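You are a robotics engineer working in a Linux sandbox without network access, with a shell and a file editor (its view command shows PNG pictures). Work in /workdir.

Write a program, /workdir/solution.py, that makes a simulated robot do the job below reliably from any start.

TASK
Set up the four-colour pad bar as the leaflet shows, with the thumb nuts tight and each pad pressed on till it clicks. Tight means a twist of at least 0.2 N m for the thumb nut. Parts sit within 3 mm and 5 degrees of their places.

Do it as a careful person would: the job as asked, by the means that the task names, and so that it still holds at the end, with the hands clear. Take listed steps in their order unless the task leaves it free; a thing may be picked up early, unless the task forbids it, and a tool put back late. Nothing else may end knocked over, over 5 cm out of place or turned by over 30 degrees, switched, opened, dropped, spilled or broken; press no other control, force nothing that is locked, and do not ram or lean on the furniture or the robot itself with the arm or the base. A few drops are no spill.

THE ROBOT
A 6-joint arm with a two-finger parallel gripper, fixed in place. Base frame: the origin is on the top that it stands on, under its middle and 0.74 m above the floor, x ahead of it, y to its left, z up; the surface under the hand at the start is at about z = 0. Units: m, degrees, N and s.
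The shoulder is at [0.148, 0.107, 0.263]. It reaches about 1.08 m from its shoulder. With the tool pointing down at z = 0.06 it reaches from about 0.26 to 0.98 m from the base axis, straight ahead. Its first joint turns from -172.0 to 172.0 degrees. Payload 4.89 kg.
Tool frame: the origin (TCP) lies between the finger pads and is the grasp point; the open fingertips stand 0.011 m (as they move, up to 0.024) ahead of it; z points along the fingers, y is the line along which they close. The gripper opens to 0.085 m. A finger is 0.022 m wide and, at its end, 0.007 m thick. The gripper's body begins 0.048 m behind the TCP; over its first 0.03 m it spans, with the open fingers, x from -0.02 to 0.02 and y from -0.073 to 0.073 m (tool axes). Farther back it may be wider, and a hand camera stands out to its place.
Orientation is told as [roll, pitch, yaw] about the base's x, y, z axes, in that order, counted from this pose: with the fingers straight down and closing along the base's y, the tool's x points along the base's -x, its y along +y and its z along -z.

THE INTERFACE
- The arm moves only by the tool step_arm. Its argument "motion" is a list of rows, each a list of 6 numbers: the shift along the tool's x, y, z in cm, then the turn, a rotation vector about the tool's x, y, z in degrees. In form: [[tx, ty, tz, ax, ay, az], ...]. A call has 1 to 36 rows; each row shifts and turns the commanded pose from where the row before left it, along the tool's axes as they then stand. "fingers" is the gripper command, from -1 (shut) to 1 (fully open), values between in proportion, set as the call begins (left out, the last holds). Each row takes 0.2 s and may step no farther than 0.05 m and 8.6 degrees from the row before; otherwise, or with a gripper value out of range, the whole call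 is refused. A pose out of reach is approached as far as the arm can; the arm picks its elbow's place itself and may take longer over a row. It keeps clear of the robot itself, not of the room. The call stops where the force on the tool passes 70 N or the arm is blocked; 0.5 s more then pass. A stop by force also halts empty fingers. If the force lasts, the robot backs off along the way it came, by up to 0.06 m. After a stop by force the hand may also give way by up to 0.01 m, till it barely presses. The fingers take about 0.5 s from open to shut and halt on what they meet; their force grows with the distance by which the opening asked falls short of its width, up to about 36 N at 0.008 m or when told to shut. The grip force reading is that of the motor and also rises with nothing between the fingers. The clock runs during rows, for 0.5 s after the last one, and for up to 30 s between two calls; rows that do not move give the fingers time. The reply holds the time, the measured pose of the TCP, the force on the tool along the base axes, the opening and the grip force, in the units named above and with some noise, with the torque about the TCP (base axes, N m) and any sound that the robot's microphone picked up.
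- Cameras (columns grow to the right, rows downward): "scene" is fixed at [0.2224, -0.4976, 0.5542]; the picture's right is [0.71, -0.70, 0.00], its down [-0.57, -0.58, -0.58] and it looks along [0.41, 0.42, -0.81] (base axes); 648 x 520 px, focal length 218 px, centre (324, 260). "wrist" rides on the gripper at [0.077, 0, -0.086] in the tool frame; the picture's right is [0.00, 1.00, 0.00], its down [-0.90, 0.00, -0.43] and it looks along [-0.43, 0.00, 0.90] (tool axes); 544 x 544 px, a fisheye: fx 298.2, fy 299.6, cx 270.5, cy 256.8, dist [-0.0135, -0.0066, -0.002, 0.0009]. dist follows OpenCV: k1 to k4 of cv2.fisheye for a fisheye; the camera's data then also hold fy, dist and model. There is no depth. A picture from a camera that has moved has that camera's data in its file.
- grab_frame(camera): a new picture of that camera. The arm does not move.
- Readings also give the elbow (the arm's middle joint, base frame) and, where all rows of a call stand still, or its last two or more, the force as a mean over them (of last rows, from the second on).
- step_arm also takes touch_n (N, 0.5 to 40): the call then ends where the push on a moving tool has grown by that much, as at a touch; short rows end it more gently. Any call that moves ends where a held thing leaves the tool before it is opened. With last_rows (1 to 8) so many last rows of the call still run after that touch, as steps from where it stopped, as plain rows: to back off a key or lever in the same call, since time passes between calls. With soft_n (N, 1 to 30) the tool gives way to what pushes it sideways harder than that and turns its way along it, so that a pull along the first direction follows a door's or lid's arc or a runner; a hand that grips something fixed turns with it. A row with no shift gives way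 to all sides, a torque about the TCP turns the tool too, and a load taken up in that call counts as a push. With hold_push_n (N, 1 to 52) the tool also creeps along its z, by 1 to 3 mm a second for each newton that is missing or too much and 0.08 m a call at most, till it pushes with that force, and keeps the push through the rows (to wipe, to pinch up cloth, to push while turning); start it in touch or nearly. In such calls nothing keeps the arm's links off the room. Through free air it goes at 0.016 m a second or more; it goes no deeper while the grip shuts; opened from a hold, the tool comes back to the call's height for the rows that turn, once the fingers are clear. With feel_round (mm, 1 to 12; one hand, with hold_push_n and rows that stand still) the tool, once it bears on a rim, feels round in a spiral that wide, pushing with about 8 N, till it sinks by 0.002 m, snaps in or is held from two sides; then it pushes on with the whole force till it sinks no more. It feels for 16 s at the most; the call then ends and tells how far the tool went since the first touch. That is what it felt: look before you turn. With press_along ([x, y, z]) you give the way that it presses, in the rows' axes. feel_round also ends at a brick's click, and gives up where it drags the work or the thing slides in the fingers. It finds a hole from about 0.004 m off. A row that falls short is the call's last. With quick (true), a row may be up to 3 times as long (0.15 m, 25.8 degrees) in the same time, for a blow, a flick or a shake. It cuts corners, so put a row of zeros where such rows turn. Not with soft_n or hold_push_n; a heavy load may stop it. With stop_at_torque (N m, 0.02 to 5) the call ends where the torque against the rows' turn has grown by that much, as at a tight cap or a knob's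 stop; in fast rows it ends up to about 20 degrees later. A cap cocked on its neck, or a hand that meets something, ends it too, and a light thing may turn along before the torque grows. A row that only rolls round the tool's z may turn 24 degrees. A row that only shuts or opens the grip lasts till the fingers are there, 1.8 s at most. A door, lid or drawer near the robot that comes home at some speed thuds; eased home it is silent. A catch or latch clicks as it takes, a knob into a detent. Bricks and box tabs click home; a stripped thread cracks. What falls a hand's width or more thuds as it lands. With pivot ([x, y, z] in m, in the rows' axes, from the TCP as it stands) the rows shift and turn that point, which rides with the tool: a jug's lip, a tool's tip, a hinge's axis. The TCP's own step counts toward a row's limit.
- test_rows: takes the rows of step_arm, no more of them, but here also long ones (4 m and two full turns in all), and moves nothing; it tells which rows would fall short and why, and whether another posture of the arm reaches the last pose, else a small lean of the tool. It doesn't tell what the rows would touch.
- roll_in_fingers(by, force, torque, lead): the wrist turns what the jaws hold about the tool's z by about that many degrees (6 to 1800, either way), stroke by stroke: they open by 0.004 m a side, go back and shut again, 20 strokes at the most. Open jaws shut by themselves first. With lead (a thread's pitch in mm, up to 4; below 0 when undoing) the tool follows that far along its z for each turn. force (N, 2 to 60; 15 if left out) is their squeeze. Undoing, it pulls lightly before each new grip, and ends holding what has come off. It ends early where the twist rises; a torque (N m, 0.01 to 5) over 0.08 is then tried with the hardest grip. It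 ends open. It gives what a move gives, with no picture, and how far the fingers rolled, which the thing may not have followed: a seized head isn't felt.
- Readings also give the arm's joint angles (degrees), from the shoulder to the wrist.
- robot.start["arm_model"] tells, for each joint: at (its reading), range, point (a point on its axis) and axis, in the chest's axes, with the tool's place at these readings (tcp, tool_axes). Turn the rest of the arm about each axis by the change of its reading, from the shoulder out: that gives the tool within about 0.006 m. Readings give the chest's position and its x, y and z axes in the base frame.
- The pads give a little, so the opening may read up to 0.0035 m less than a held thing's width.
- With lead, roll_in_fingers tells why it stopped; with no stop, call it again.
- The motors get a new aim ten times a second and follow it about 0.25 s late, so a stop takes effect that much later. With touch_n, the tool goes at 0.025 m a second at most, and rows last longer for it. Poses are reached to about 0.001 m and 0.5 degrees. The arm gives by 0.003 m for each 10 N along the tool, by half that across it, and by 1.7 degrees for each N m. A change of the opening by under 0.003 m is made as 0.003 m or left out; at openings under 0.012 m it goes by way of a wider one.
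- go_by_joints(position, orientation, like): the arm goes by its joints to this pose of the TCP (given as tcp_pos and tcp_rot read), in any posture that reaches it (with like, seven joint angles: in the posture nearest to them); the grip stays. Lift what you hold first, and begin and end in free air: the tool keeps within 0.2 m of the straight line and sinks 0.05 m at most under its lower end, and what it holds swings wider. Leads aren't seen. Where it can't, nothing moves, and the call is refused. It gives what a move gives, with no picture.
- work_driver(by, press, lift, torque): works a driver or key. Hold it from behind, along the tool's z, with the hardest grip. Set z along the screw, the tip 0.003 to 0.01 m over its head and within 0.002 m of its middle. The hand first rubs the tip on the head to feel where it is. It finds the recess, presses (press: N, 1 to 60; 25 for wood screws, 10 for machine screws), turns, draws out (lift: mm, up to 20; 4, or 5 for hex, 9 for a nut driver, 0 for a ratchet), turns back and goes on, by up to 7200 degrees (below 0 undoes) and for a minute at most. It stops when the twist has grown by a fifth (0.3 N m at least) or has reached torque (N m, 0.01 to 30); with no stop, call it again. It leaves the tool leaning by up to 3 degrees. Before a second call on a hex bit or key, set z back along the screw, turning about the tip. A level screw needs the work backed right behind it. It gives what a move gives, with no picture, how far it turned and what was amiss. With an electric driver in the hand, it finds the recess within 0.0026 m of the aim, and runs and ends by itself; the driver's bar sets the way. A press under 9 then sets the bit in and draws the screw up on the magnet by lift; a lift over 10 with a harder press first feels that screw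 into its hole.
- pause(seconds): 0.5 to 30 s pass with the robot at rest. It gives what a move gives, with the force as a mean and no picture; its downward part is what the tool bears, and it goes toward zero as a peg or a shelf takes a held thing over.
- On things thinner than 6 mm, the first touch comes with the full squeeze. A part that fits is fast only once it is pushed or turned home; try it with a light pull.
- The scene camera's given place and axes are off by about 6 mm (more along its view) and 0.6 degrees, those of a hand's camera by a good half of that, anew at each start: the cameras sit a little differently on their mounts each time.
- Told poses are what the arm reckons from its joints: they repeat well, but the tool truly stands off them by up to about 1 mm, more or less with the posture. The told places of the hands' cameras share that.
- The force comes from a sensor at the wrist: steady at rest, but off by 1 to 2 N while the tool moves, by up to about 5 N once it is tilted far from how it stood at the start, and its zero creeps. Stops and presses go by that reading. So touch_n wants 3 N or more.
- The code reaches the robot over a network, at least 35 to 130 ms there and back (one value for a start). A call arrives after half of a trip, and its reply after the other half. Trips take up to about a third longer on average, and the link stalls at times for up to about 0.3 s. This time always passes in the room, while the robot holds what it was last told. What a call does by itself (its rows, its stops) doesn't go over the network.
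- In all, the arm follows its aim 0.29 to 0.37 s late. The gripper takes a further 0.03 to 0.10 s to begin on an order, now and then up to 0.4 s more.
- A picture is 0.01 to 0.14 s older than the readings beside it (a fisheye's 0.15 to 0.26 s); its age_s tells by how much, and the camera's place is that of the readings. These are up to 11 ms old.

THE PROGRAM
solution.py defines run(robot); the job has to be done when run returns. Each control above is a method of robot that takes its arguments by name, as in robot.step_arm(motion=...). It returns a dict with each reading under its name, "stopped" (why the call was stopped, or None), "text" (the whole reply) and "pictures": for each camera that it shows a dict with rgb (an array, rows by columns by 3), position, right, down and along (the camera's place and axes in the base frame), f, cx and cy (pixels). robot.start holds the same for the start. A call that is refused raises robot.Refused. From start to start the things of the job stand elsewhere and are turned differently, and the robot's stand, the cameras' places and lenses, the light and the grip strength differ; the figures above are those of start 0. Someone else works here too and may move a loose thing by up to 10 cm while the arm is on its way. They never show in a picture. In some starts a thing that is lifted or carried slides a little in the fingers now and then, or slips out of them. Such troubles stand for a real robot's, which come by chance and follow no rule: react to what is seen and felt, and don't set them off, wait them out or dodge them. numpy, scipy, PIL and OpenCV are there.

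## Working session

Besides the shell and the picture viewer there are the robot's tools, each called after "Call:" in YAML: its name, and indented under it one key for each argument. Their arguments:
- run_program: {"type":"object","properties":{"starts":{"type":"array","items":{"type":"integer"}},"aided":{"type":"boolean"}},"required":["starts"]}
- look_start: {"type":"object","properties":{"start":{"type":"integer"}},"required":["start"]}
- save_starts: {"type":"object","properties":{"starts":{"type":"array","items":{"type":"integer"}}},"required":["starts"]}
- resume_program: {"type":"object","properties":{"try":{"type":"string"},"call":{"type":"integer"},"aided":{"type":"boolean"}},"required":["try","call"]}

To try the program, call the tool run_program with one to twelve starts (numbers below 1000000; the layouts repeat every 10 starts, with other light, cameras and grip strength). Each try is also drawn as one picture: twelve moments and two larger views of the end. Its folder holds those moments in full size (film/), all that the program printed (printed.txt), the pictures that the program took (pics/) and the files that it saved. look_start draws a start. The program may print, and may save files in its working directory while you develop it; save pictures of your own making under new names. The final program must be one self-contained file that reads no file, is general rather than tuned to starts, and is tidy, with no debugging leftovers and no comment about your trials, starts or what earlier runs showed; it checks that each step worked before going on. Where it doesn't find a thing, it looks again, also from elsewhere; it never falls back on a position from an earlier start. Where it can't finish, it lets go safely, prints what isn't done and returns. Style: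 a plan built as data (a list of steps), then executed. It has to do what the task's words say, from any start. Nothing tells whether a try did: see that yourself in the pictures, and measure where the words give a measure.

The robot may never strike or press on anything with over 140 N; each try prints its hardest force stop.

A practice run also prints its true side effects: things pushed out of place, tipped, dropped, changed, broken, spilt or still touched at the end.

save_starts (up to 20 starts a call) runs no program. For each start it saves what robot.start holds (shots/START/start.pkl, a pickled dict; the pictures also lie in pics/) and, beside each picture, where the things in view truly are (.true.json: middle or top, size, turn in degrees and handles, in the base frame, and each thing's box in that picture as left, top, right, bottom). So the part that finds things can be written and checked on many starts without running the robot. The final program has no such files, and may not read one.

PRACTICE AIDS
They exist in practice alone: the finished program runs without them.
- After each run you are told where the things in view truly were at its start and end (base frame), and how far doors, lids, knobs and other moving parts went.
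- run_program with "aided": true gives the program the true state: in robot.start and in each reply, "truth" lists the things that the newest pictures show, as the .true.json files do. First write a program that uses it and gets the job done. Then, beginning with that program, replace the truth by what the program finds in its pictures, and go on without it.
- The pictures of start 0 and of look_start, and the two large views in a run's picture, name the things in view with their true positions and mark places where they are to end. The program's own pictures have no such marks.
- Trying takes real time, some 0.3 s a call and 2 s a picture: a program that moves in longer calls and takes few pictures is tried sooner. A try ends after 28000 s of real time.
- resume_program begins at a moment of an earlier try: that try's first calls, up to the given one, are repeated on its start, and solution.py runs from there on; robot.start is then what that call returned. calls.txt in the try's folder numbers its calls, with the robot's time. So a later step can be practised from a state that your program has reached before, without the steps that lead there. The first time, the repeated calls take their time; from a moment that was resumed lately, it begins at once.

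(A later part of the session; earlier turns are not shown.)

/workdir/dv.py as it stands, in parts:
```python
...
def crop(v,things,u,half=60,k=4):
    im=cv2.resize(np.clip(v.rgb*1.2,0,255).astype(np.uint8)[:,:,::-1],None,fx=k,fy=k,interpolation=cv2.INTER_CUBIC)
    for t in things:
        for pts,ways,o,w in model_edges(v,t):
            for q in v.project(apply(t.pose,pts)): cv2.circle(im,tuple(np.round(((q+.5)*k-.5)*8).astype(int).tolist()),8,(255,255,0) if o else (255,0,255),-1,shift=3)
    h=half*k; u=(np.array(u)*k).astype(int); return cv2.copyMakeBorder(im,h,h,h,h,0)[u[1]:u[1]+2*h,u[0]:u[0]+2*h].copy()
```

Call:
run_program:
  starts: [70,71,72,74,75,76,77,78,79,80,81,83]

```text
start 70: the program ran to its end; ended at 1747 s after 592 calls; force stops 0; side effects: none; picture: runs/034_start70/film.png
truly, at the start (base frame, m): spacer block middle [0.359, -0.168, 0.004], turned -139.0 degrees; pad holder middle [0.586, -0.753, 0.009], turned -54.0 degrees; spacer block middle [0.19, -0.323, 0.01], turned -162.0 degrees; pad holder middle [0.698, -0.443, 0.009], turned -148.0 degrees; spacer block middle [0.212, -0.19, 0.006], turned -68.0 degrees; pad holder middle [0.725, -0.794, 0.009], turned 158.0 degrees; spacer block middle [0.292, -0.256, 0.008], turned 138.0 degrees; pad holder middle [0.698, -0.642, 0.009], turned 94.0 degrees; thumb nut middle [0.363, -0.535, 0.007], turned -11.0 degrees; silicone pad middle [0.473, -0.325, 0.02], turned 4.0 degrees; thumb nut middle [0.522, -0.385, 0.007], turned 141.0 degrees; silicone pad middle [0.311, -0.625, 0.022], turned -145.0 degrees; thumb nut middle [0.418, -0.607, 0.007], turned 137.0 degrees; silicone pad middle [0.248, -0.543, 0.026], turned -43.0 degrees; thumb nut middle [0.436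, -0.551, 0.007], turned 36.0 degrees; silicone pad middle [0.571, -0.578, 0.024], turned 42.0 degrees
truly, at the end (base frame, m): spacer block middle [0.341, -0.333, 0.028], turned -45.0 degrees; pad holder middle [0.457, -0.449, 0.045], turned -45.0 degrees; spacer block middle [0.399, -0.392, 0.034], turned -45.0 degrees; pad holder middle [0.342, -0.333, 0.041], turned -45.0 degrees; spacer block middle [0.457, -0.45, 0.03], turned -45.0 degrees; pad holder middle [0.515, -0.507, 0.049], turned -45.0 degrees; spacer block middle [0.515, -0.507, 0.032], turned -45.0 degrees; pad holder middle [0.399, -0.392, 0.053], turned -45.0 degrees; thumb nut middle [0.318, -0.356, 0.048], turned -93.0 degrees; silicone pad middle [0.358, -0.317, 0.07], turned 150.0 degrees; thumb nut middle [0.434, -0.472, 0.052], turned 89.0 degrees; silicone pad middle [0.416, -0.375, 0.076], turned 121.0 degrees; thumb nut middle [0.376, -0.414, 0.06], turned 49.0 degrees; silicone pad middle [0.473, -0.432, 0.072], turned -88.0 degrees; thumb nut middle [0.492, -0.53, 0.056], turned -9.0 degrees; silicone pad middle [0.532, -0.49, 0.074], turned -43.0 degrees
The pad bar is set up: every nut is tight and every pad has clicked.

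start 71: the simulator could not run this start; take another

start 72: the program ran to its end; ended at 1725 s after 634 calls; force stops 0; side effects: none; picture: runs/034_start72/film.png
truly, at the start (base frame, m): spacer block middle [0.284, -0.164, 0.004], turned -82.0 degrees; pad holder middle [0.76, -0.19, 0.009], turned 179.0 degrees; spacer block middle [0.462, -0.255, 0.01], turned -52.0 degrees; pad holder middle [0.861, -0.008, 0.009], turned -179.0 degrees; spacer block middle [0.272, -0.028, 0.006], turned 3.0 degrees; pad holder middle [0.654, -0.169, 0.009], turned 39.0 degrees; spacer block middle [0.331, -0.28, 0.008], turned 21.0 degrees; thumb nut middle [0.398, 0.111, 0.007], turned -20.0 degrees; silicone pad middle [0.841, -0.133, 0.02], turned 132.0 degrees; thumb nut middle [0.319, 0.069, 0.007], turned -92.0 degrees; silicone pad middle [0.459, -0.157, 0.022], turned 166.0 degrees; thumb nut middle [0.393, 0.031, 0.007], turned -155.0 degrees; silicone pad middle [0.354, -0.034, 0.026], turned 157.0 degrees; thumb nut middle [0.972, -0.281, 0.007], turned 105.0 degrees; silicone pad middle [0.619, -0.286, 0.024], turned 44.0 degrees
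truly, at the end (base frame, m): spacer block middle [0.478, -0.044, 0.028], turned 0.0 degrees; pad holder middle [0.477, -0.045, 0.041], turned 0.0 degrees; spacer block middle [0.559, -0.044, 0.034], turned 0.0 degrees; pad holder middle [0.559, -0.045, 0.053], turned 0.0 degrees; spacer block middle [0.642, -0.045, 0.03], turned 0.0 degrees; pad holder middle [0.641, -0.044, 0.045], turned 0.0 degrees; spacer block middle [0.723, -0.045, 0.032], turned 0.0 degrees; pad holder middle [0.724, -0.045, 0.049], turned 0.0 degrees; thumb nut middle [0.559, -0.077, 0.06], turned -127.0 degrees; silicone pad middle [0.477, -0.021, 0.07], turned -174.0 degrees; thumb nut middle [0.641, -0.077, 0.052], turned 132.0 degrees; silicone pad middle [0.559, -0.021, 0.076], turned 122.0 degrees; thumb nut middle [0.477, -0.077, 0.048], turned 118.0 degrees; silicone pad middle [0.641, -0.021, 0.072], turned 98.0 degrees; thumb nut middle [0.723, -0.077, 0.056], turned 20.0 degrees; silicone pad middle [0.724, -0.021, 0.074], turned -7.0 degrees
The pad bar is set up: every nut is tight and every pad has clicked.

start 74: the program ran to its end; ended at 1899 s after 669 calls; force stops 0; side effects: none; picture: runs/034_start74/film.png
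truly, at the start (base frame, m): spacer block middle [0.555, 0.021, 0.004], turned -33.0 degrees; pad holder middle [0.673, -0.341, 0.009], turned 100.0 degrees; spacer block middle [0.22, -0.303, 0.01], turned 44.0 degrees; pad holder middle [0.844, -0.334, 0.009], turned 74.0 degrees; spacer block middle [0.384, -0.107, 0.006], turned 3.0 degrees; pad holder middle [1.061, -0.197, 0.009], turned -32.0 degrees; spacer block middle [0.474, -0.253, 0.008], turned -159.0 degrees; pad holder middle [0.833, -0.023, 0.009], turned 112.0 degrees; thumb nut middle [0.388, -0.212, 0.007], turned 156.0 degrees; silicone pad middle [0.836, -0.225, 0.02], turned -153.0 degrees; thumb nut middle [0.453, 0.049, 0.007], turned -34.0 degrees; silicone pad middle [0.945, -0.287, 0.022], turned -157.0 degrees; thumb nut middle [0.564, -0.268, 0.007], turned -79.0 degrees; silicone pad middle [0.269, -0.129, 0.026], turned 1.0 degrees; thumb nut middle [0.431, -0.001, 0.007], turned -81.0 degrees; silicone pad middle [0.627, -0.211, 0.024], turned -92.0 degrees
truly, at the end (base frame, m): spacer block middle [0.477, -0.094, 0.028], turned 0.0 degrees; pad holder middle [0.641, -0.095, 0.045], turned 0.0 degrees; spacer block middle [0.559, -0.094, 0.034], turned 0.0 degrees; pad holder middle [0.559, -0.094, 0.053], turned 0.0 degrees; spacer block middle [0.641, -0.094, 0.03], turned 0.0 degrees; pad holder middle [0.723, -0.094, 0.049], turned 0.0 degrees; spacer block middle [0.723, -0.094, 0.032], turned 0.0 degrees; pad holder middle [0.477, -0.094, 0.041], turned 0.0 degrees; thumb nut middle [0.723, -0.127, 0.056], turned -161.0 degrees; silicone pad middle [0.477, -0.071, 0.07], turned 178.0 degrees; thumb nut middle [0.641, -0.127, 0.052], turned -136.0 degrees; silicone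 pad middle [0.559, -0.071, 0.076], turned -24.0 degrees; thumb nut middle [0.477, -0.127, 0.048], turned -138.0 degrees; silicone pad middle [0.641, -0.071, 0.072], turned -68.0 degrees; thumb nut middle [0.559, -0.127, 0.06], turned -138.0 degrees; silicone pad middle [0.723, -0.07, 0.074], turned -149.0 degrees
The pad bar is set up: every nut is tight and every pad has clicked.

start 75: the simulator could not run this start; take another

start 76: the simulator could not run this start; take another

start 77: the program ran to its end; ended at 1678 s after 608 calls; force stops 0; side effects: none; picture: runs/034_start77/film.png
truly, at the start (base frame, m): spacer block middle [0.358, 0.051, 0.004], turned 40.0 degrees; pad holder middle [0.893, -0.282, 0.009], turned -6.0 degrees; spacer block middle [0.391, -0.282, 0.01], turned -140.0 degrees; pad holder middle [1.004, -0.273, 0.009], turned -154.0 degrees; spacer block middle [0.267, -0.038, 0.006], turned -176.0 degrees; pad holder middle [0.793, -0.234, 0.009], turned -79.0 degrees; spacer block middle [0.251, -0.306, 0.008], turned 99.0 degrees; pad holder middle [0.937, -0.037, 0.009], turned 58.0 degrees; thumb nut middle [0.661, -0.195, 0.007], turned -1.0 degrees; silicone pad middle [0.57, 0.002, 0.02], turned 34.0 degrees; thumb nut middle [0.401, -0.074, 0.007], turned 66.0 degrees; silicone pad middle [0.516, -0.276, 0.022], turned 22.0 degrees; thumb nut middle [0.353, -0.177, 0.007], turned 137.0 degrees; silicone pad middle [0.47, -0.187, 0.026], turned 29.0 degrees; thumb nut middle [0.676, -0.243, 0.007], turned -27.0 degrees; silicone pad middle [0.809, -0.013, 0.024], turned -69.0 degrees
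truly, at the end (base frame, m): spacer block middle [0.477, -0.094, 0.028], turned 0.0 degrees; pad holder middle [0.559, -0.094, 0.053], turned 0.0 degrees; spacer block middle [0.559, -0.094, 0.034], turned 0.0 degrees; pad holder middle [0.723, -0.094, 0.049], turned 0.0 degrees; spacer block middle [0.641, -0.094, 0.03], turned 0.0 degrees; pad holder middle [0.477, -0.094, 0.041], turned 0.0 degrees; spacer block middle [0.723, -0.094, 0.032], turned 0.0 degrees; pad holder middle [0.641, -0.094, 0.045], turned 0.0 degrees; thumb nut middle [0.477, -0.127, 0.048], turned -80.0 degrees; silicone pad middle [0.477, -0.07, 0.07], turned 158.0 degrees; thumb nut middle [0.723, -0.127, 0.056], turned -48.0 degrees; silicone pad middle [0.559, -0.07, 0.076], turned -18.0 degrees; thumb nut middle [0.641, -0.127, 0.052], turned 76.0 degrees; silicone pad middle [0.641, -0.07, 0.072], turned 0.0 degrees; thumb nut middle [0.559, -0.127, 0.06], turned -111.0 degrees; silicone pad middle [0.723, -0.071, 0.074], turned -159.0 degrees
The pad bar is set up: every nut is tight and every pad has clicked.

start 78: the program ran to its end; ended at 1460 s after 481 calls; force stops 0; side effects: none; picture: runs/034_start78/film.png
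truly, at the start (base frame, m): spacer block middle [0.608, -0.651, 0.004], turned -47.0 degrees; pad holder middle [0.253, -0.133, 0.009], turned 124.0 degrees; spacer block middle [0.642, -0.429, 0.01], turned 59.0 degrees; pad holder middle [0.489, -0.288, 0.009], turned -133.0 degrees; spacer block middle [0.476, -0.502, 0.006], turned -146.0 degrees; pad holder middle [0.132, -0.433, 0.009], turned -149.0 degrees; spacer block middle [0.666, -0.743, 0.008], turned -38.0 degrees; pad holder middle [0.39, -0.202, 0.009], turned -28.0 degrees; thumb nut middle [0.252, -0.517, 0.007], turned -136.0 degrees; silicone pad middle [0.327, -0.314, 0.02], turned 142.0 degrees; thumb nut middle [0.465, -0.35, 0.007], turned -84.0 degrees; silicone pad middle [0.292, -0.617, 0.022], turned 154.0 degrees; thumb nut middle [0.169, -0.313, 0.007], turned -50.0 degrees; silicone pad middle [0.526, -0.427, 0.026], turned -170.0 degrees; thumb nut middle [0.35, -0.701, 0.007], turned -61.0 degrees; silicone pad middle [0.424, -0.392, 0.024], turned -132.0 degrees
truly, at the end (base frame, m): spacer block middle [0.437, -0.585, 0.028], turned 135.0 degrees; pad holder middle [0.262, -0.412, 0.049], turned 135.0 degrees; spacer block middle [0.378, -0.527, 0.034], turned 135.0 degrees; pad holder middle [0.437, -0.585, 0.041], turned 135.0 degrees; spacer block middle [0.321, -0.469, 0.03], turned 135.0 degrees; pad holder middle [0.379, -0.528, 0.053], turned 135.0 degrees; spacer block middle [0.263, -0.412, 0.032], turned 135.0 degrees; pad holder middle [0.32, -0.47, 0.045], turned 135.0 degrees; thumb nut middle [0.286, -0.389, 0.056], turned -177.0 degrees; silicone pad middle [0.42, -0.602, 0.07], turned -44.0 degrees; thumb nut middle [0.344, -0.447, 0.052], turned -155.0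 degrees; silicone pad middle [0.362, -0.545, 0.076], turned 99.0 degrees; thumb nut middle [0.402, -0.505, 0.06], turned -107.0 degrees; silicone pad middle [0.304, -0.487, 0.072], turned 109.0 degrees; thumb nut middle [0.46, -0.563, 0.048], turned -136.0 degrees; silicone pad middle [0.246, -0.429, 0.074], turned 156.0 degrees
The pad bar is set up: every nut is tight and every pad has clicked.

start 79: the simulator could not run this start; take another

start 80: the simulator could not run this start; take another

start 81: the program ran to its end; ended at 1709 s after 594 calls; force stops 0; side effects: none; picture: runs/034_start81/film.png
truly, at the start (base frame, m): spacer block middle [0.364, -0.13, 0.004], turned 71.0 degrees; pad holder middle [0.897, -0.19, 0.009], turned 60.0 degrees; spacer block middle [0.421, -0.283, 0.01], turned -50.0 degrees; pad holder middle [1.028, -0.227, 0.009], turned 0.0 degrees; spacer block middle [0.229, -0.023, 0.006], turned -25.0 degrees; pad holder middle [0.618, -0.192, 0.009], turned 87.0 degrees; spacer block middle [0.229, -0.25, 0.008], turned -4.0 degrees; pad holder middle [0.94, -0.019, 0.009], turned 144.0 degrees; thumb nut middle [0.55, -0.296, 0.007], turned -87.0 degrees; silicone pad middle [0.736, -0.296, 0.02], turned -75.0 degrees; thumb nut middle [0.748, -0.198, 0.007], turned 59.0 degrees; silicone pad middle [0.807, -0.051, 0.022], turned -104.0 degrees; thumb nut middle [0.64, -0.349, 0.007], turned -86.0 degrees; silicone pad middle [0.617, -0.274, 0.026], turned -44.0 degrees; thumb nut middle [0.63, -0.02, 0.007], turned 16.0 degrees; silicone pad middle [0.418, 0.003, 0.024], turned -151.0 degrees
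truly, at the end (base frame, m): spacer block middle [0.477, -0.094, 0.028], turned -180.0 degrees; pad holder middle [0.559, -0.095, 0.053], turned 0.0 degrees; spacer block middle [0.559, -0.095, 0.034], turned 0.0 degrees; pad holder middle [0.724, -0.095, 0.049], turned 0.0 degrees; spacer block middle [0.641, -0.095, 0.03], turned 0.0 degrees; pad holder middle [0.641, -0.095, 0.045], turned 0.0 degrees; spacer block middle [0.723, -0.095, 0.032], turned 0.0 degrees; pad holder middle [0.477, -0.095, 0.041], turned 0.0 degrees; thumb nut middle [0.559, -0.127, 0.06], turned -158.0 degrees; silicone pad middle [0.477, -0.071, 0.07], turned 169.0 degrees; thumb nut middle [0.477, -0.127, 0.048], turned -30.0 degrees; silicone pad middle [0.559, -0.071, 0.076], turned 167.0 degrees; thumb nut middle [0.641, -0.127, 0.052], turned -148.0 degrees; silicone pad middle [0.641, -0.071, 0.072], turned -99.0 degrees; thumb nut middle [0.723, -0.127, 0.056], turned -1.0 degrees; silicone pad middle [0.724, -0.071, 0.074], turned 155.0 degrees
The pad bar is set up: every nut is tight and every pad has clicked.

start 83: the program ran to its end; ended at 1814 s after 946 calls; force stops 0; side effects: none; picture: runs/034_start83/film.png
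truly, at the start (base frame, m): spacer block middle [0.259, -0.196, 0.004], turned 14.0 degrees; pad holder middle [0.455, -0.703, 0.009], turned -151.0 degrees; spacer block middle [-0.04, -0.258, 0.01], turned -50.0 degrees; pad holder middle [0.632, -0.781, 0.009], turned 119.0 degrees; spacer block middle [0.136, -0.421, 0.006], turned -79.0 degrees; pad holder middle [0.593, -0.61, 0.009], turned 21.0 degrees; spacer block middle [0.132, -0.566, 0.008], turned -151.0 degrees; pad holder middle [0.367, -0.597, 0.009], turned 6.0 degrees; thumb nut middle [0.196, -0.271, 0.007], turned -72.0 degrees; silicone pad middle [0.206, -0.511, 0.02], turned -76.0 degrees; thumb nut middle [0.276, -0.666, 0.007], turned -6.0 degrees; silicone pad middle [0.384, -0.739, 0.022], turned 150.0 degrees; thumb nut middle [0.307, -0.709, 0.007], turned -4.0 degrees; silicone pad middle [0.387, -0.339, 0.026], turned -167.0 degrees; thumb nut middle [0.006, -0.388, 0.007], turned 117.0 degrees; silicone pad middle [0.409, -0.824, 0.024], turned 26.0 degrees
truly, at the end (base frame, m): spacer block middle [0.27, -0.334, 0.028], turned -45.0 degrees; pad holder middle [0.271, -0.334, 0.041], turned -45.0 degrees; spacer block middle [0.328, -0.392, 0.034], turned -45.0 degrees; pad holder middle [0.444, -0.508, 0.049], turned -45.0 degrees; spacer block middle [0.387, -0.45, 0.03], turned -45.0 degrees; pad holder middle [0.386, -0.45, 0.045], turned -45.0 degrees; spacer block middle [0.445, -0.508, 0.032], turned -45.0 degrees; pad holder middle [0.328, -0.392, 0.053], turned -45.0 degrees; thumb nut middle [0.363, -0.472, 0.052], turned -159.0 degrees; silicone pad middle [0.287, -0.317, 0.07], turned 57.0 degrees; thumb nut middle [0.247, -0.356, 0.048], turned -81.0 degrees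; silicone pad middle [0.345, -0.375, 0.076], turned 84.0 degrees; thumb nut middle [0.305, -0.414, 0.06], turned -80.0 degrees; silicone pad middle [0.403, -0.433, 0.072], turned 179.0 degrees; thumb nut middle [0.421, -0.53, 0.056], turned 42.0 degrees; silicone pad middle [0.461, -0.491, 0.074], turned -34.0 degrees
The pad bar is set up: every nut is tight and every pad has clicked.
```

View /workdir/runs/034_start81/film.png

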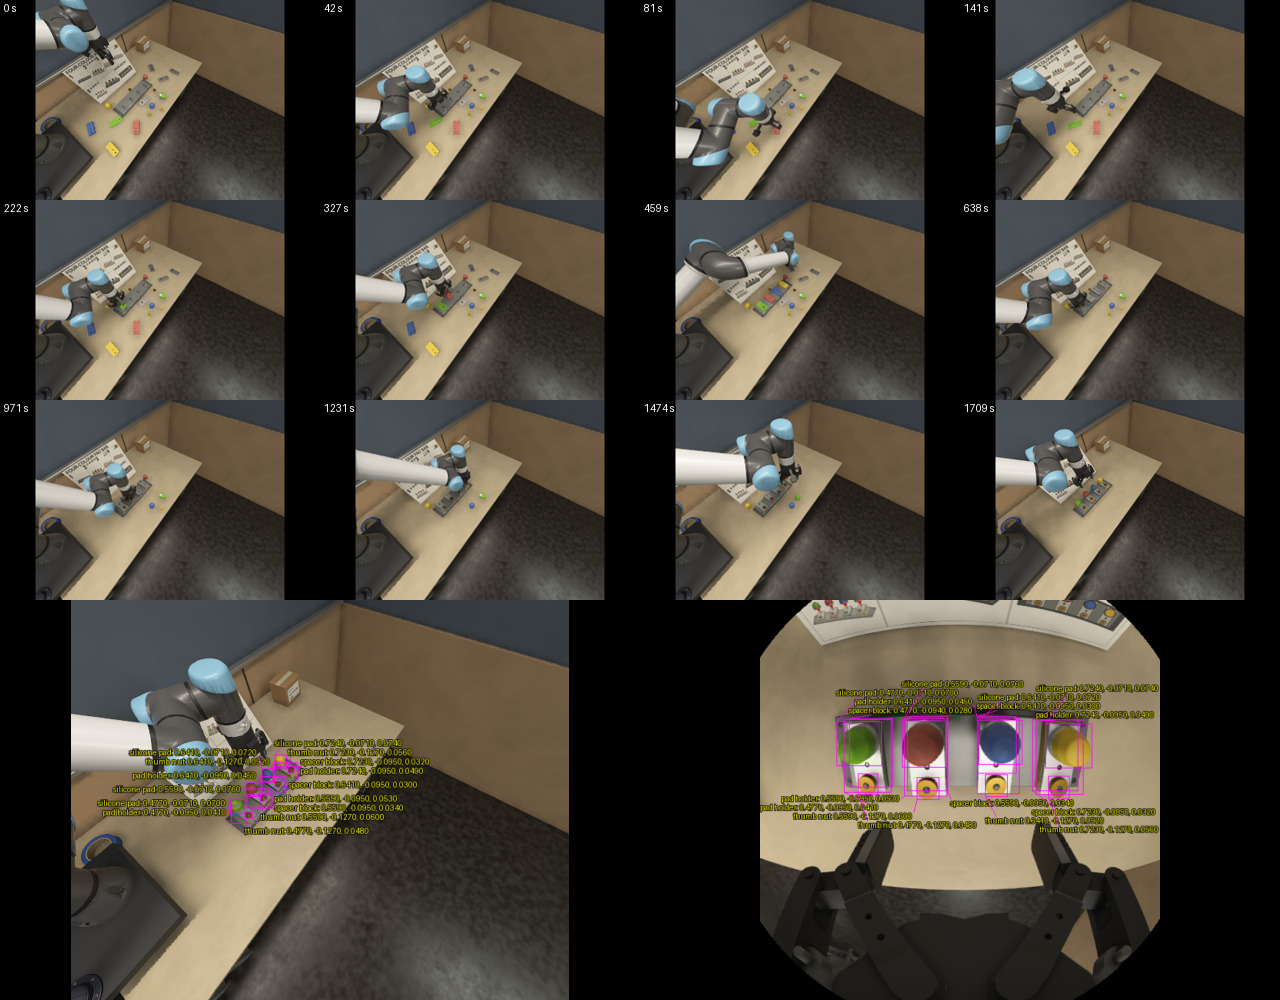

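```bash
cd /workdir && ls runs/034_start81 runs/034_start81/pics | head -60; sed -n 1,140p runs/034_start81/calls.txt | cut -c1-200
```

```text
runs/034_start81:
calls.txt
film
film.png
pics
printed.txt
solution.py

runs/034_start81/pics:
000_scene.json
000_scene.png
000_wrist.json
000_wrist.png
003_wrist.json
003_wrist.png
007_wrist.json
007_wrist.png
010_wrist.json
010_wrist.png
014_wrist.json
014_wrist.png
018_wrist.json
018_wrist.png
021_wrist.json
021_wrist.png
025_wrist.json
025_wrist.png
030_wrist.json
030_wrist.png
033_wrist.json
033_wrist.png
036_wrist.json
036_wrist.png
040_wrist.json
040_wrist.png
044_wrist.json
044_wrist.png
047_wrist.json
047_wrist.png
050_wrist.json
050_wrist.png
054_wrist.json
054_wrist.png
059_wrist.json
059_wrist.png
063_wrist.json
063_wrist.png
066_wrist.json
066_wrist.png
071_wrist.json
071_wrist.png
077_wrist.json
077_wrist.png
082_wrist.json
082_wrist.png
090_wrist.json
090_wrist.png
094_wrist.json
094_wrist.png
098_wrist.json
1 0.7 s test_rows
2 3.5 s step_arm
3 3.6 s grab_frame
4 4.2 s test_rows
5 7.9 s step_arm
6 8.0 s grab_frame
7 8.1 s test_rows
8 10.9 s step_arm
9 11.0 s grab_frame
10 11.1 s test_rows
11 14.0 s step_arm
12 14.0 s grab_frame
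13 14.2 s test_rows
14 20.6 s step_arm
15 20.7 s grab_frame
16 20.9 s test_rows
17 23.7 s step_arm
18 23.8 s grab_frame
19 23.9 s test_rows
20 26.8 s step_arm
21 26.8 s grab_frame
22 34.3 s test_rows
23 42.1 s step_arm
24 42.2 s grab_frame
25 42.3 s test_rows
26 44.1 s step_arm
27 44.2 s grab_frame
28 44.3 s test_rows
29 46.2 s step_arm
30 46.2 s grab_frame
31 46.4 s test_rows
32 48.2 s step_arm
33 48.3 s grab_frame
34 48.5 s test_rows
35 54.9 s step_arm
36 55.0 s grab_frame
37 55.1 s test_rows
38 57.0 s step_arm
39 57.1 s grab_frame
40 57.3 s test_rows
41 59.1 s step_arm
42 59.2 s grab_frame
43 59.3 s test_rows
44 61.2 s step_arm
45 61.2 s grab_frame
46 61.5 s test_rows
47 69.3 s step_arm
48 71.0 s step_arm
49 71.0 s grab_frame
50 71.2 s test_rows
51 75.7 s step_arm
52 75.8 s grab_frame
53 75.8 s test_rows
54 80.6 s step_arm
55 80.9 s grab_frame
56 82.2 s test_rows
57 87.0 s step_arm
58 88.2 s grab_frame
59 94.2 s test_rows
60 95.3 s test_rows
61 101.2 s step_arm
62 102.1 s grab_frame
63 104.0 s step_arm
64 106.5 s step_arm
65 108.2 s step_arm
66 109.1 s grab_frame
67 111.0 s step_arm
68 111.5 s test_rows
69 114.0 s step_arm
70 115.9 s step_arm
71 116.3 s test_rows
72 119.9 s step_arm
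73 120.3 s grab_frame
74 120.9 s test_rows
75 124.7 s step_arm
76 125.0 s grab_frame
77 125.6 s test_rows
78 131.8 s step_arm
79 132.4 s grab_frame
80 133.3 s test_rows
81 141.5 s step_arm
82 143.5 s step_arm
83 143.9 s grab_frame
84 144.5 s test_rows
85 148.7 s step_arm
86 149.0 s grab_frame
87 149.6 s test_rows
88 153.8 s step_arm
89 154.2 s grab_frame
90 154.7 s test_rows
91 158.9 s step_arm
92 159.4 s grab_frame
93 179.1 s test_rows
94 179.6 s test_rows
95 187.7 s step_arm
96 192.3 s step_arm
97 192.9 s grab_frame
98 194.8 s step_arm
99 197.4 s step_arm
100 199.2 s step_arm
101 199.6 s grab_frame
102 201.6 s step_arm
103 202.2 s test_rows
104 210.4 s step_arm
105 215.2 s step_arm
106 215.6 s grab_frame
107 217.3 s step_arm
108 220.1 s step_arm
109 220.4 s grab_frame
110 222.3 s step_arm
111 226.4 s step_arm
112 226.7 s grab_frame
113 228.7 s step_arm
114 229.1 s test_rows
115 231.1 s step_arm
116 231.4 s grab_frame
117 232.2 s test_rows
118 232.6 s test_rows
119 236.0 s step_arm
120 237.3 s grab_frame
121 239.2 s step_arm
122 241.5 s step_arm
123 243.4 s step_arm
124 243.8 s test_rows
125 247.8 s step_arm
126 248.1 s grab_frame
127 248.8 s test_rows
128 256.1 s step_arm
129 256.5 s grab_frame
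130 257.1 s test_rows
131 263.3 s step_arm
132 264.0 s grab_frame
133 265.0 s test_rows
134 273.2 s step_arm
135 274.8 s step_arm
136 275.1 s grab_frame
137 275.7 s test_rows
138 279.8 s step_arm
139 280.5 s grab_frame
140 281.1 s test_rows
```

```bash
cd /workdir && ls runs/034_start81/pics/*.png | sed -n 20,40p; python - <<'E'
from PIL import Image
import glob
fs=sorted(glob.glob('runs/034_start81/pics/*_wrist.png'))
sel=fs[20:32]
im=Image.new('RGB',(4*400,3*400))
for k,f in enumerate(sel):
    im.paste(Image.open(f).resize((400,400)),(400*(k%4),400*(k//4)))
im.save('v/a.png'); print(sel)
E
```

```text
runs/034_start81/pics/066_wrist.png
runs/034_start81/pics/071_wrist.png
runs/034_start81/pics/077_wrist.png
runs/034_start81/pics/082_wrist.png
runs/034_start81/pics/090_wrist.png
runs/034_start81/pics/094_wrist.png
runs/034_start81/pics/098_wrist.png
runs/034_start81/pics/103_wrist.png
runs/034_start81/pics/106_wrist.png
runs/034_start81/pics/110_wrist.png
runs/034_start81/pics/114_wrist.png
runs/034_start81/pics/121_wrist.png
runs/034_start81/pics/125_wrist.png
runs/034_start81/pics/131_wrist.png
runs/034_start81/pics/134_wrist.png
runs/034_start81/pics/138_wrist.png
runs/034_start81/pics/142_wrist.png
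runs/034_start81/pics/147_wrist.png
runs/034_start81/pics/153_wrist.png
runs/034_start81/pics/157_wrist.png
runs/034_start81/pics/161_wrist.png
['runs/034_start81/pics/077_wrist.png', 'runs/034_start81/pics/082_wrist.png', 'runs/034_start81/pics/090_wrist.png', 'runs/034_start81/pics/094_wrist.png', 'runs/034_start81/pics/098_wrist.png', 'runs/034_start81/pics/103_wrist.png', 'runs/034_start81/pics/106_wrist.png', 'runs/034_start81/pics/110_wrist.png', 'runs/034_start81/pics/114_wrist.png', 'runs/034_start81/pics/121_wrist.png', 'runs/034_start81/pics/125_wrist.png', 'runs/034_start81/pics/131_wrist.png']
```

View /workdir/v/a.png

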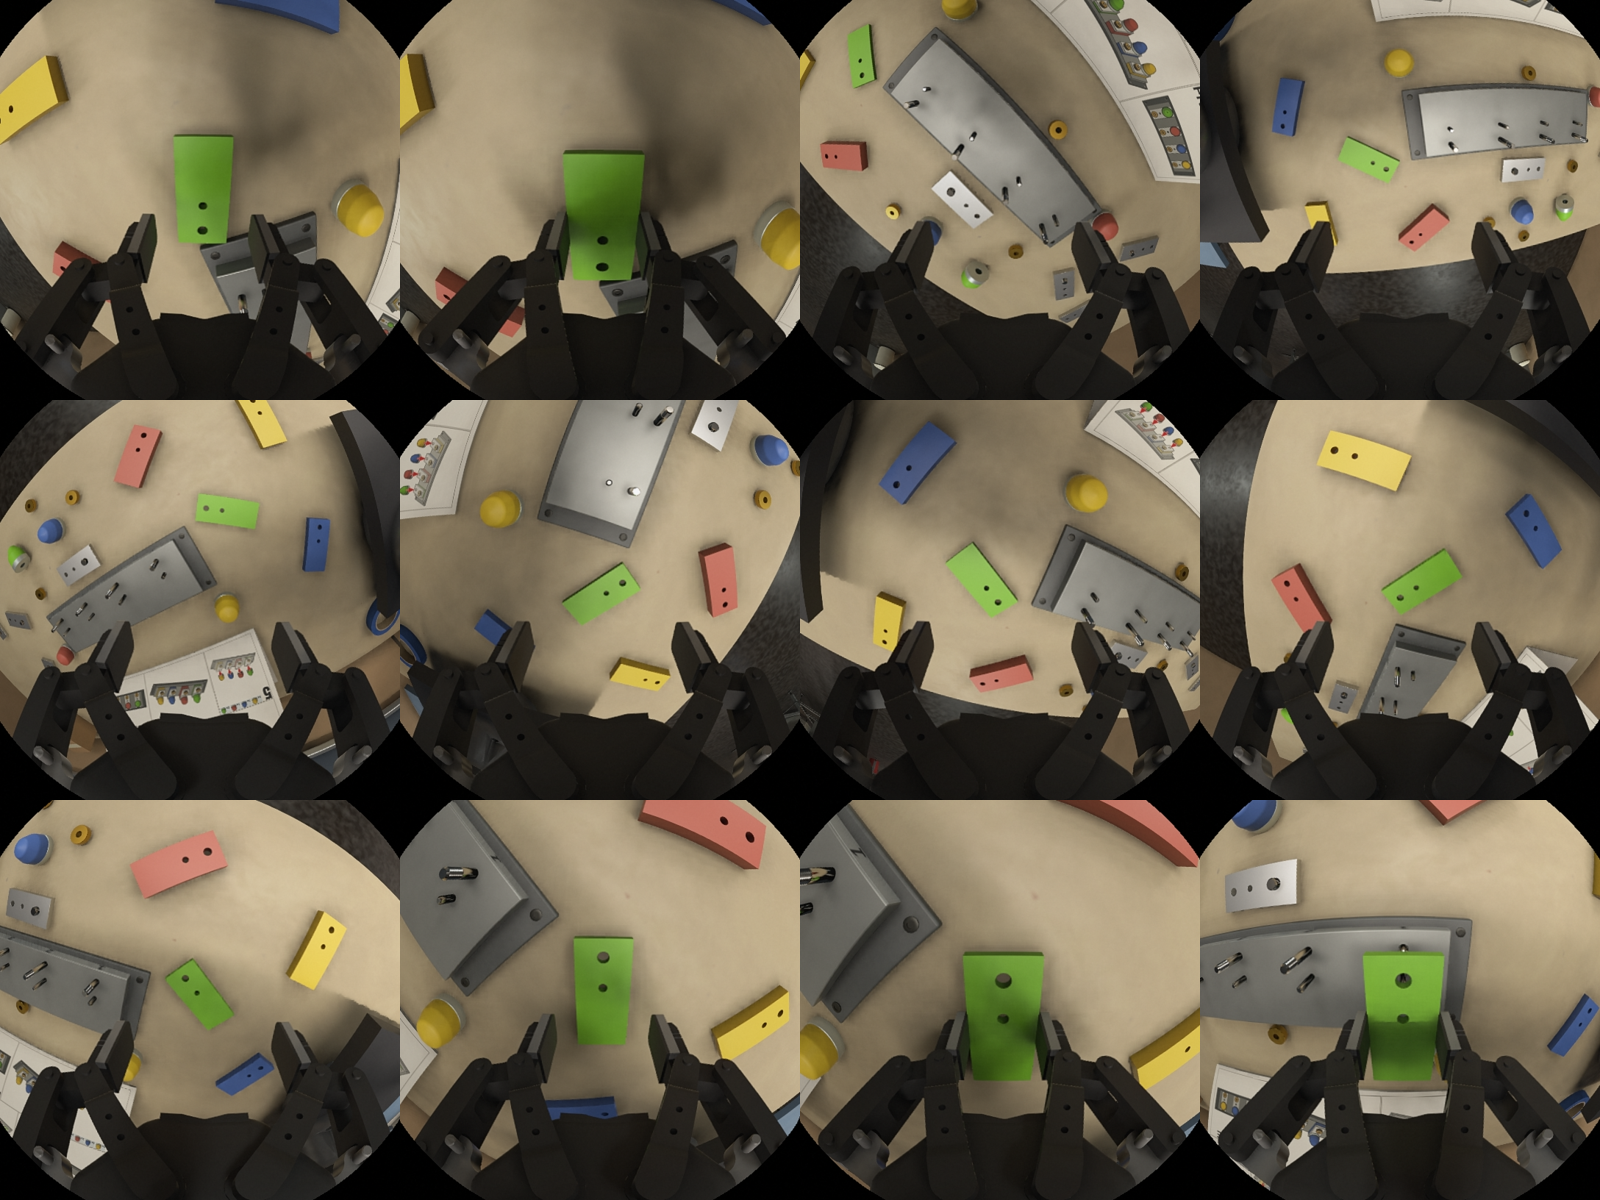

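```bash
cd /workdir && python - <<'E'
from PIL import Image
im=Image.new('RGB',(1500,750))
for k,f in enumerate(['082','125']):
    a=Image.open(f'runs/034_start81/pics/{f}_wrist.png').crop((170,190,380,400)).resize((750,750),Image.LANCZOS)
    im.paste(a,(750*k,0))
im.save('v/a.png')
E
```

```text
(no output)
```

View /workdir/v/a.png

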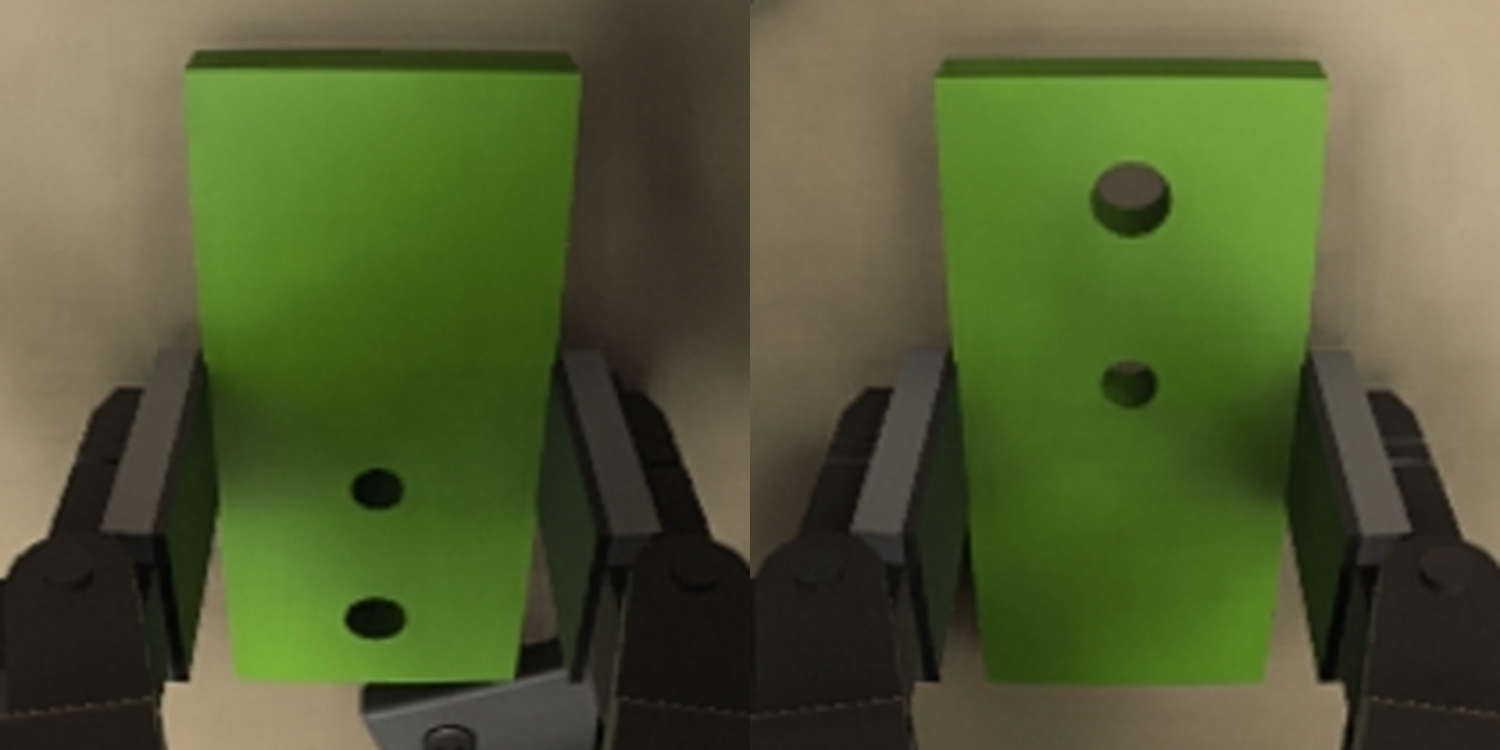

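```bash
cd /workdir && ls runs | wc -l; for r in runs/0[23]*; do if [ -f $r/log.txt ]; then n=$(grep -c "SETBACK" $r/log.txt); if [ $n -gt 0 ]; then echo "$r: $(grep SETBACK $r/log.txt | sed 's/.*SETBACK//' | cut -c1-70 | sort | uniq -c | tr '\n' ';' | tr -s ' ' | cut -c1-330)"; fi; fi; done; cat src/x_debug.py; cat harness.py; cat replay.py
```

```text
112
runs/023_start0:  1 stopped in row 3: the held thing left the tool; the commanded pose is; 1 the fingers met something on the way to the nut;
runs/024_start0:  8 no way; 1 the yellow pad does not lie as it was thought to;
runs/025_start0:  8 no way; 1 the yellow pad does not lie as it was thought to; 8 there is no room to put the nut down;
runs/026_start24:  1 the nut does not get tight;
runs/026_start3:  1 stopped in row 3: the held thing left the tool; the commanded pose is; 1 stopped in row 4: the held thing left the tool; the commanded pose is; 2 stopped in row 5: the held thing left the tool; the commanded pose is;
runs/026_start8:  1 stopped in row 6: the held thing left the tool; the commanded pose is; 1 the fingers met something on the way to the green spacer;
runs/026_start9:  1 the green pad does not lie as it was thought to;
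runs/027_start22:  1 stopped in row 14: the held thing left the tool; the commanded pose i; 1 stopped in row 16: the held thing left the tool; the commanded pose i; 2 stopped in row 5: the held thing left the tool; the commanded pose is; 1 stopped in row 8: the held thing left the tool; the commanded pose is; 1 the fingers met something on the wa
runs/027_start25:  1 stopped in row 12: the held thing left the tool; the commanded pose i;
runs/027_start26:  1 the fingers did not shut on the green spacer as they should;
runs/027_start27:  1 stopped in row 6: the held thing left the tool; the commanded pose is;
runs/027_start31:  1 stopped in row 14: the held thing left the tool; the commanded pose i; 1 stopped in row 5: the held thing left the tool; the commanded pose is; 2 stopped in row 6: the held thing left the tool; the commanded pose is; 1 the yellow pad does not go on;
runs/027_start39:  1 stopped in row 7: the held thing left the tool; the commanded pose is; 1 the green pad does not lie as it was thought to;
runs/029_start34:  8 Traceback (most recent call last):;
runs/030_start30:  8 Traceback (most recent call last):;
runs/030_start33:  8 Traceback (most recent call last):;
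runs/030_start38:  8 Traceback (most recent call last):;
runs/030_start40:  8 Traceback (most recent call last):;
runs/030_start42:  8 Traceback (most recent call last):;
runs/030_start45:  8 Traceback (most recent call last):;
runs/030_start47:  8 Traceback (most recent call last):;
runs/030_start49:  8 Traceback (most recent call last):;
runs/031_start51:  1 the holder does not lie as it was thought to;
runs/031_start53:  8 there is no way to grip the red spacer;
runs/031_start54:  1 the holder does not lie as it was thought to;
runs/031_start56:  1 the fingers did not shut on the holder as they should;
runs/031_start57:  1 stopped in row 5: the held thing left the tool; the commanded pose is; 1 the green pad does not go on; 4 the green pad is not down on its seat;
runs/031_start59:  1 stopped in row 13: the held thing left the tool; the commanded pose i; 1 stopped in row 9: the held thing left the tool; the commanded pose is; 1 the green pad does not lie as it was thought to; 1 the holder does not lie as it was thought to;
runs/033_start62:  1 stopped in row 13: the held thing left the tool; the commanded pose i;
runs/033_start63:  1 stopped in row 16: the held thing left the tool; the commanded pose i; 1 stopped in row 5: the held thing left the tool; the commanded pose is; 1 stopped in row 6: the held thing left the tool; the commanded pose is; 1 the yellow spacer does not lie as it was thought to;
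runs/033_start65:  1 stopped in row 3: the held thing left the tool; the commanded pose is;
runs/033_start69:  1 the green pad does not lie as it was thought to;


import pickle, traceback
np.set_printoptions(precision=2, suppress=True, linewidth=200)
COUNTER = [0]
def log(*a):
    with open("log.txt", "a") as f: print(*a, file=f)
def note(*a):
    log("  .", *[round(float(x), 3) if isinstance(x, (float, np.floating)) else x for x in a])
def trace(arm, options):
    r = arm.reply; COUNTER[0] += 1
    known = ('t','tcp_pos','tcp_rot','wrist_force','torque','finger_gap','grasp_force','joint angles','elbow','chest position','chest axes',"joints allow a turn about the tool's z of",'mean force','force stops so far','stops so far')
    extra = [('TOUCH' if 'changed by as much' in x else x[:300]) for x in r['text'].split('\n') if x.split(':')[0] not in known and x.strip()]
    if extra or set(options) - {'fingers', 'touch_n'}:
        log(f"    t{r['t']:.0f}", r['tcp_pos'], 'F', arm.force, 'T', r['torque'], 'gap', r['finger_gap'], r['grasp_force'], {k: v for k, v in options.items() if k != 'press_along'}, *extra)
def keep_picture(view, things, name):
    im = cv2.resize(view.rgb.astype(np.uint8)[:, :, ::-1], None, fx=2, fy=2, interpolation=cv2.INTER_CUBIC)
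    for t in things:
        for pts, ways, o, w in model_edges(view, t):
            for u in view.project(apply(t.pose, pts)): cv2.circle(im, tuple(np.round(((u + .5) * 2 - .5) * 8).astype(int).tolist()), 6, (0, 0, 255) if o else (255, 0, 255), -1, shift=3)
    cv2.imwrite(f"k{COUNTER[0]:03d}_{name}.jpg", im)
    pickle.dump((dict(rgb=view.rgb.astype(np.uint8), pose=view.pose, tool=view.tool, open=view.open), [(t.shape.name, t.pose) for t in things]), open(f"k{COUNTER[0]:03d}_{name}.pkl", "wb"))

def dump_state(bench, name):
    pack = lambda t: (t.shape.name, t.pose)
    pickle.dump(dict(mount=bench.mount, places=bench.places[0, 0], table=bench.table.astype(np.float16), stations=bench.stations, fixtures=[pack(t) for t in bench.fixtures],
                     loose=[pack(t) for t in bench.loose], fitted={(k[0].name, k[1]): pack(t) for k, t in bench.fitted.items()}, t=bench.arm.reply["t"]), open(f"state_{name}.pkl", "wb"))

BUDGET = [0]
_can_go = Arm.can_go
def can_go(self, *goals):
    BUDGET[0] += 1
    if BUDGET[0] > 1500: raise SystemExit("too many tests")
    return _can_go(self, *goals)
Arm.can_go = can_go
"""python harness.py RUN K body.py : solution.py that restores state K of RUN; prints the call to resume from"""
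import sys,pickle,base64,zlib,subprocess,numpy as np
run,k,body=sys.argv[1:4]
d=pickle.load(open(f'runs/{run}/state_{k}.pkl','rb'))
blob=base64.b64encode(zlib.compress(pickle.dumps(d))).decode()
open('x2.py','w').write(f'''
def restore(robot):
    import base64, zlib
    d = pickle.loads(zlib.decompress(base64.b64decode("{blob}")))
    by = {{s.name: s for s in [*KIT, BAR, STUDS, LEAFLET, PEDESTAL, WALL]}}
    T = lambda t: Thing(by[t[0]], t[1])
    arm = Arm(robot); b = Bench(arm)
    b.mount, b.stations, b.table = d["mount"], d["stations"], d["table"].astype(np.float32)
    b.fixtures = [T(t) for t in d["fixtures"]]; b.bar = [t for t in b.fixtures if t.shape is BAR][0]
    b.places = grid(d["places"] + [.8, .8, 0], .8, TABLE_CELL); b.loose = [T(t) for t in d["loose"]]
    b.fitted = {{(by[k[0]], k[1]): T(t) for k, t in d["fitted"].items()}}
    return arm, b
FIRST = {k}
'''+open('src/z_run.py').read()+open(body).read())
subprocess.run(['./build.sh','x2.py'])
calls=[l.split() for l in open(f'runs/{run}/calls.txt')]
print('t',d['t'],'call',[c for c in calls if c[3]=='step_arm' and float(c[1])<=d['t']+0.06][-1])
from core import *
import core, json, glob, time
from PIL import Image
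def picture(f):
    d=json.load(open(f)); d['rgb']=np.array(Image.open(f[:-4]+'png').convert('RGB')); return d
class Fake:
    def __init__(s,run):
        fs=[f for f in sorted(glob.glob(f'runs/{run}/pics/*_wrist.json')) if 'true' not in f]
        s.fs=fs[1:]; w=picture(fs[0]); s.pose=View(w,CAMERA_MOUNT).tool; s.gap=.085
        s.start=s.reply(); s.start['pictures']=dict(wrist=w,scene=picture(f'runs/{run}/pics/000_scene.json'))
    def reply(s):
        return dict(t=0,tcp_pos=s.pose[:3,3],tcp_rot=Rotation.from_matrix((s.pose@turn(y=180))[:3,:3]).as_euler('xyz',degrees=True),finger_gap=s.gap,wrist_force=[0,0,0],text='',stopped=None)
    def step_arm(s,motion,**k):
        for r in motion: s.pose=s.pose@shift(*np.array(r[:3])/100)@turn(*r[3:])
        return s.reply()
    def grab_frame(s,camera): return dict(pictures=dict(wrist=picture(s.fs.pop(0))))
    def test_rows(s,motion): return dict(text='')
def surveyed(run):
    a=Arm(Fake(run)); b=Bench(a); b.survey(); return b
def draw(b,extra=()):
    im=cv2.cvtColor(np.clip(b.table*2500+(b.table>0)*60,0,255).astype(np.uint8),cv2.COLOR_GRAY2BGR); im=cv2.resize(im,None,fx=2,fy=2)
    for t in b.things()+list(extra): cv2.polylines(im,[cv2.convexHull((b.cells(t.corners)*2).round().astype(np.int32))],True,(0,0,255),1)
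    return im[::-1].copy()
if __name__=='__main__':
    import sys; from montage import mont
    cv2.imwrite('v/a.png',mont([draw(surveyed(r)) for r in sys.argv[1:]],3))
by={s.name:s for s in [*KIT,BAR,STUDS,LEAFLET,PEDESTAL]}
def state(run,k,arm=None):
    d=pickle.load(open(f'runs/{run}/state_{k}.pkl','rb')); b=Bench(arm or Arm(Fake(run))); T=lambda t:Thing(by[t[0]],t[1])
    b.mount,b.stations,b.table=d['mount'],d['stations'],d['table'].astype(np.float32); b.fixtures=[T(t) for t in d['fixtures'] if t[0] in by]; b.bar=[t for t in b.fixtures if t.shape is BAR][0]
    b.places=grid(d['places']+[.8,.8,0],.8,TABLE_CELL); b.loose=[T(t) for t in d['loose']]; b.fitted={(by[k[0]],k[1]):T(t) for k,t in d['fitted'].items()}
    return b
```

```bash
cd /workdir && cp -r src src_before_flip && cp solution.py sol_034.py && cat src/z_run.py | sed -n 14,59p; cat b5.py; ls runs/033_start62 | grep state; ls runs/033_start68 | grep state; grep -n "note\|keep_picture" src/[a-i]*.py
```

```text
    *(Step(PADS[c], c, HOLDER, shift(PEG_X, 0, HOLDER_HEIGHT), PEG_HEIGHT, PAD_CATCH, Fitter.press_home)
      for c in COLOURS),
]
ATTEMPTS = 8


def persist(action, recover):
    """Tries an action, recovering after each setback; gives the last setback if it never works."""
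    for number in range(ATTEMPTS):
        try:
            if number:
                recover()
            action()
            return None
        except Exception as setback:  # a refused call or an unreadable picture counts as one, too
            note("SETBACK", setback if isinstance(setback, Setback) else traceback.format_exc())
            last = setback
    return last


def execute(plan, fitter):
    """Carries out the steps in their order; gives those that are not done and the reason."""
    for number, step in enumerate(plan):
        dump_state(fitter.bench, len(PLAN) - len(plan) + number)
        log("  . ==", step.shape.name, step.colour, fitter.arm.reply["t"])
        setback = persist(lambda: fitter.carry_out(step), fitter.free_hand)
        if setback:
            return plan[number:], setback
    return [], None


def run(robot):
    arm = Arm(robot)
    bench = Bench(arm)
    fitter = Fitter(arm, bench)
    setback = persist(bench.survey, fitter.back_off)
    note([p.shape.name for p in bench.loose])
    undone, setback = (PLAN, setback) if setback else execute(PLAN, fitter)
    if persist(fitter.free_hand, fitter.back_off):
        fitter.let_go()
    keep_picture(bench.view(), bench.fitted.values(), "end")
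    if undone:
        names = ", ".join(f"the {step.shape.kind} of the {step.colour} station" for step in undone)
        print(f"Stopped, because {setback}. Not done: {names}.")
    else:
        print("The pad bar is set up: every nut is tight and every pad has clicked.")

def run(robot):
    arm, bench = restore(robot)
    fitter = Fitter(arm, bench); h = fitter.handler
    part = [p for p in bench.loose if p.shape is SPACERS["red"]][0]
    log(robot.start["text"])
    def can_go(self, *goals):
        poses = way_through(self.pose, goals)
        some = poses[::-(len(poses) // 36 + 1)][::-1]
        text = self.robot.test_rows(motion=rows_along(self.pose, some))["text"]
        m = re.search(r"row (\d+)", text)
        k = min(int(m[1]) - 1, len(some) - 1) if m else -1
        st = posture(some[k]); fin = posture(some[-1])
        log("goal", goals[-1][:3, 3] * 1000, "z", goals[-1][:3, 2], "spin", round(fin.spin), "rad", round(fin.radius, 3), "| n", len(some), "at", some[k][:3, 3] * 1000, some[k][:3, 2], round(st.spin), round(st.radius, 3), text.replace("\n", " / ")[:420])
        return "would fall short" not in text
    Arm.can_go = can_go
    log("moves", h.drag_ways(part))
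    log(h.plan_drag(part))
state_0.pkl
state_1.pkl
state_10.pkl
state_11.pkl
state_12.pkl
state_13.pkl
state_14.pkl
state_15.pkl
state_2.pkl
state_3.pkl
state_4.pkl
state_5.pkl
state_6.pkl
state_7.pkl
state_8.pkl
state_9.pkl
state_0.pkl
state_1.pkl
state_10.pkl
state_11.pkl
state_12.pkl
state_13.pkl
state_14.pkl
state_15.pkl
state_2.pkl
state_3.pkl
state_4.pkl
state_5.pkl
state_6.pkl
state_7.pkl
state_8.pkl
state_9.pkl
src/e_find.py:240:    note("any way up", shape.name, part.middle * 1000, lean(part.pose), credibility(views, part, known))
src/f_arm.py:122:        note("agree", off * 1000, swing) if norm(off) > 0.0015 or norm(swing) > 0.8 else None
src/g_bench.py:89:                note("bar marks", marks)
src/g_bench.py:98:        note("mount", (self.mount - CAMERA_MOUNT)[:3, 3] * 1000, turn_between(CAMERA_MOUNT, self.mount), np.array(support))
src/g_bench.py:132:            note(colour, "station", (inv(studs.pose) @ local.pose)[:2, 3] * 1000)
src/g_bench.py:167:        note("look", part.shape.name, (better.middle - part.middle) * 1000, support, alike) if support < 0.6 or alike < 0.8 or differ(better.pose, part.pose, 0.004, 5) else None
src/g_bench.py:193:                    note("gone", part.shape.name, part.middle)
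src/g_bench.py:209:        keep_picture(views[1], [part] if part else [], "examine")
src/h_handle.py:188:                keep_picture(view, [part], "gone")
src/h_handle.py:192:            keep_picture(view, [part], "look")
src/h_handle.py:216:        keep_picture(view, [seen], "grip")
src/h_handle.py:217:        note("gripped", (inv(view.tool) @ seen.pose - inv(tool) @ part.pose)[:3, 3] * 1000, support, likeness(view, seen, view.open), arm.gap)
src/h_handle.py:252:        keep_picture(view, [Thing(load.shape, view.tool @ pose)], "hand")
src/h_handle.py:253:        note("in hand", (pose - before)[:3, 3] * 1000, turn_between(before, pose), support, support_before, self.arm.gap)
src/h_handle.py:256:            note("SLID")
src/h_handle.py:315:        note("RELOCATE", part.shape.name, part.middle, "lean", lean(part.pose), "to", lean(inv(grip.frame) @ part.pose), "tilt", lean(grip.tool), grip.cost)
src/h_handle.py:357:        note("DRAG", part.shape.name, part.middle, move, "tilt", lean(press.tool))
src/i_mount.py:72:            note("left", left * 1000, "of", step.entry * 1000, "off", (arm.reading @ handler.load.pose - seat)[:2, 3] * 1000, swing, arm.force)
src/i_mount.py:95:        keep_picture(view, [seen], "set")
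src/i_mount.py:96:        note("inspect", (inv(seat) @ seen.pose)[:3, 3] * 1000, support, filled(view, seen))
src/i_mount.py:106:            note("holder", (inv(bench.stations[step.colour]) @ holder.pose)[:2, 3] * 1000, turn_between(bench.stations[step.colour], holder.pose))
src/i_mount.py:117:            note("sank", (start - arm.pose)[2, 3] * 1000, arm.reply.get("fingers rolled"), stop)
src/i_mount.py:134:                note("pushed", force, (arm.pose - crown)[2, 3] * 1000, arm.heard)
```

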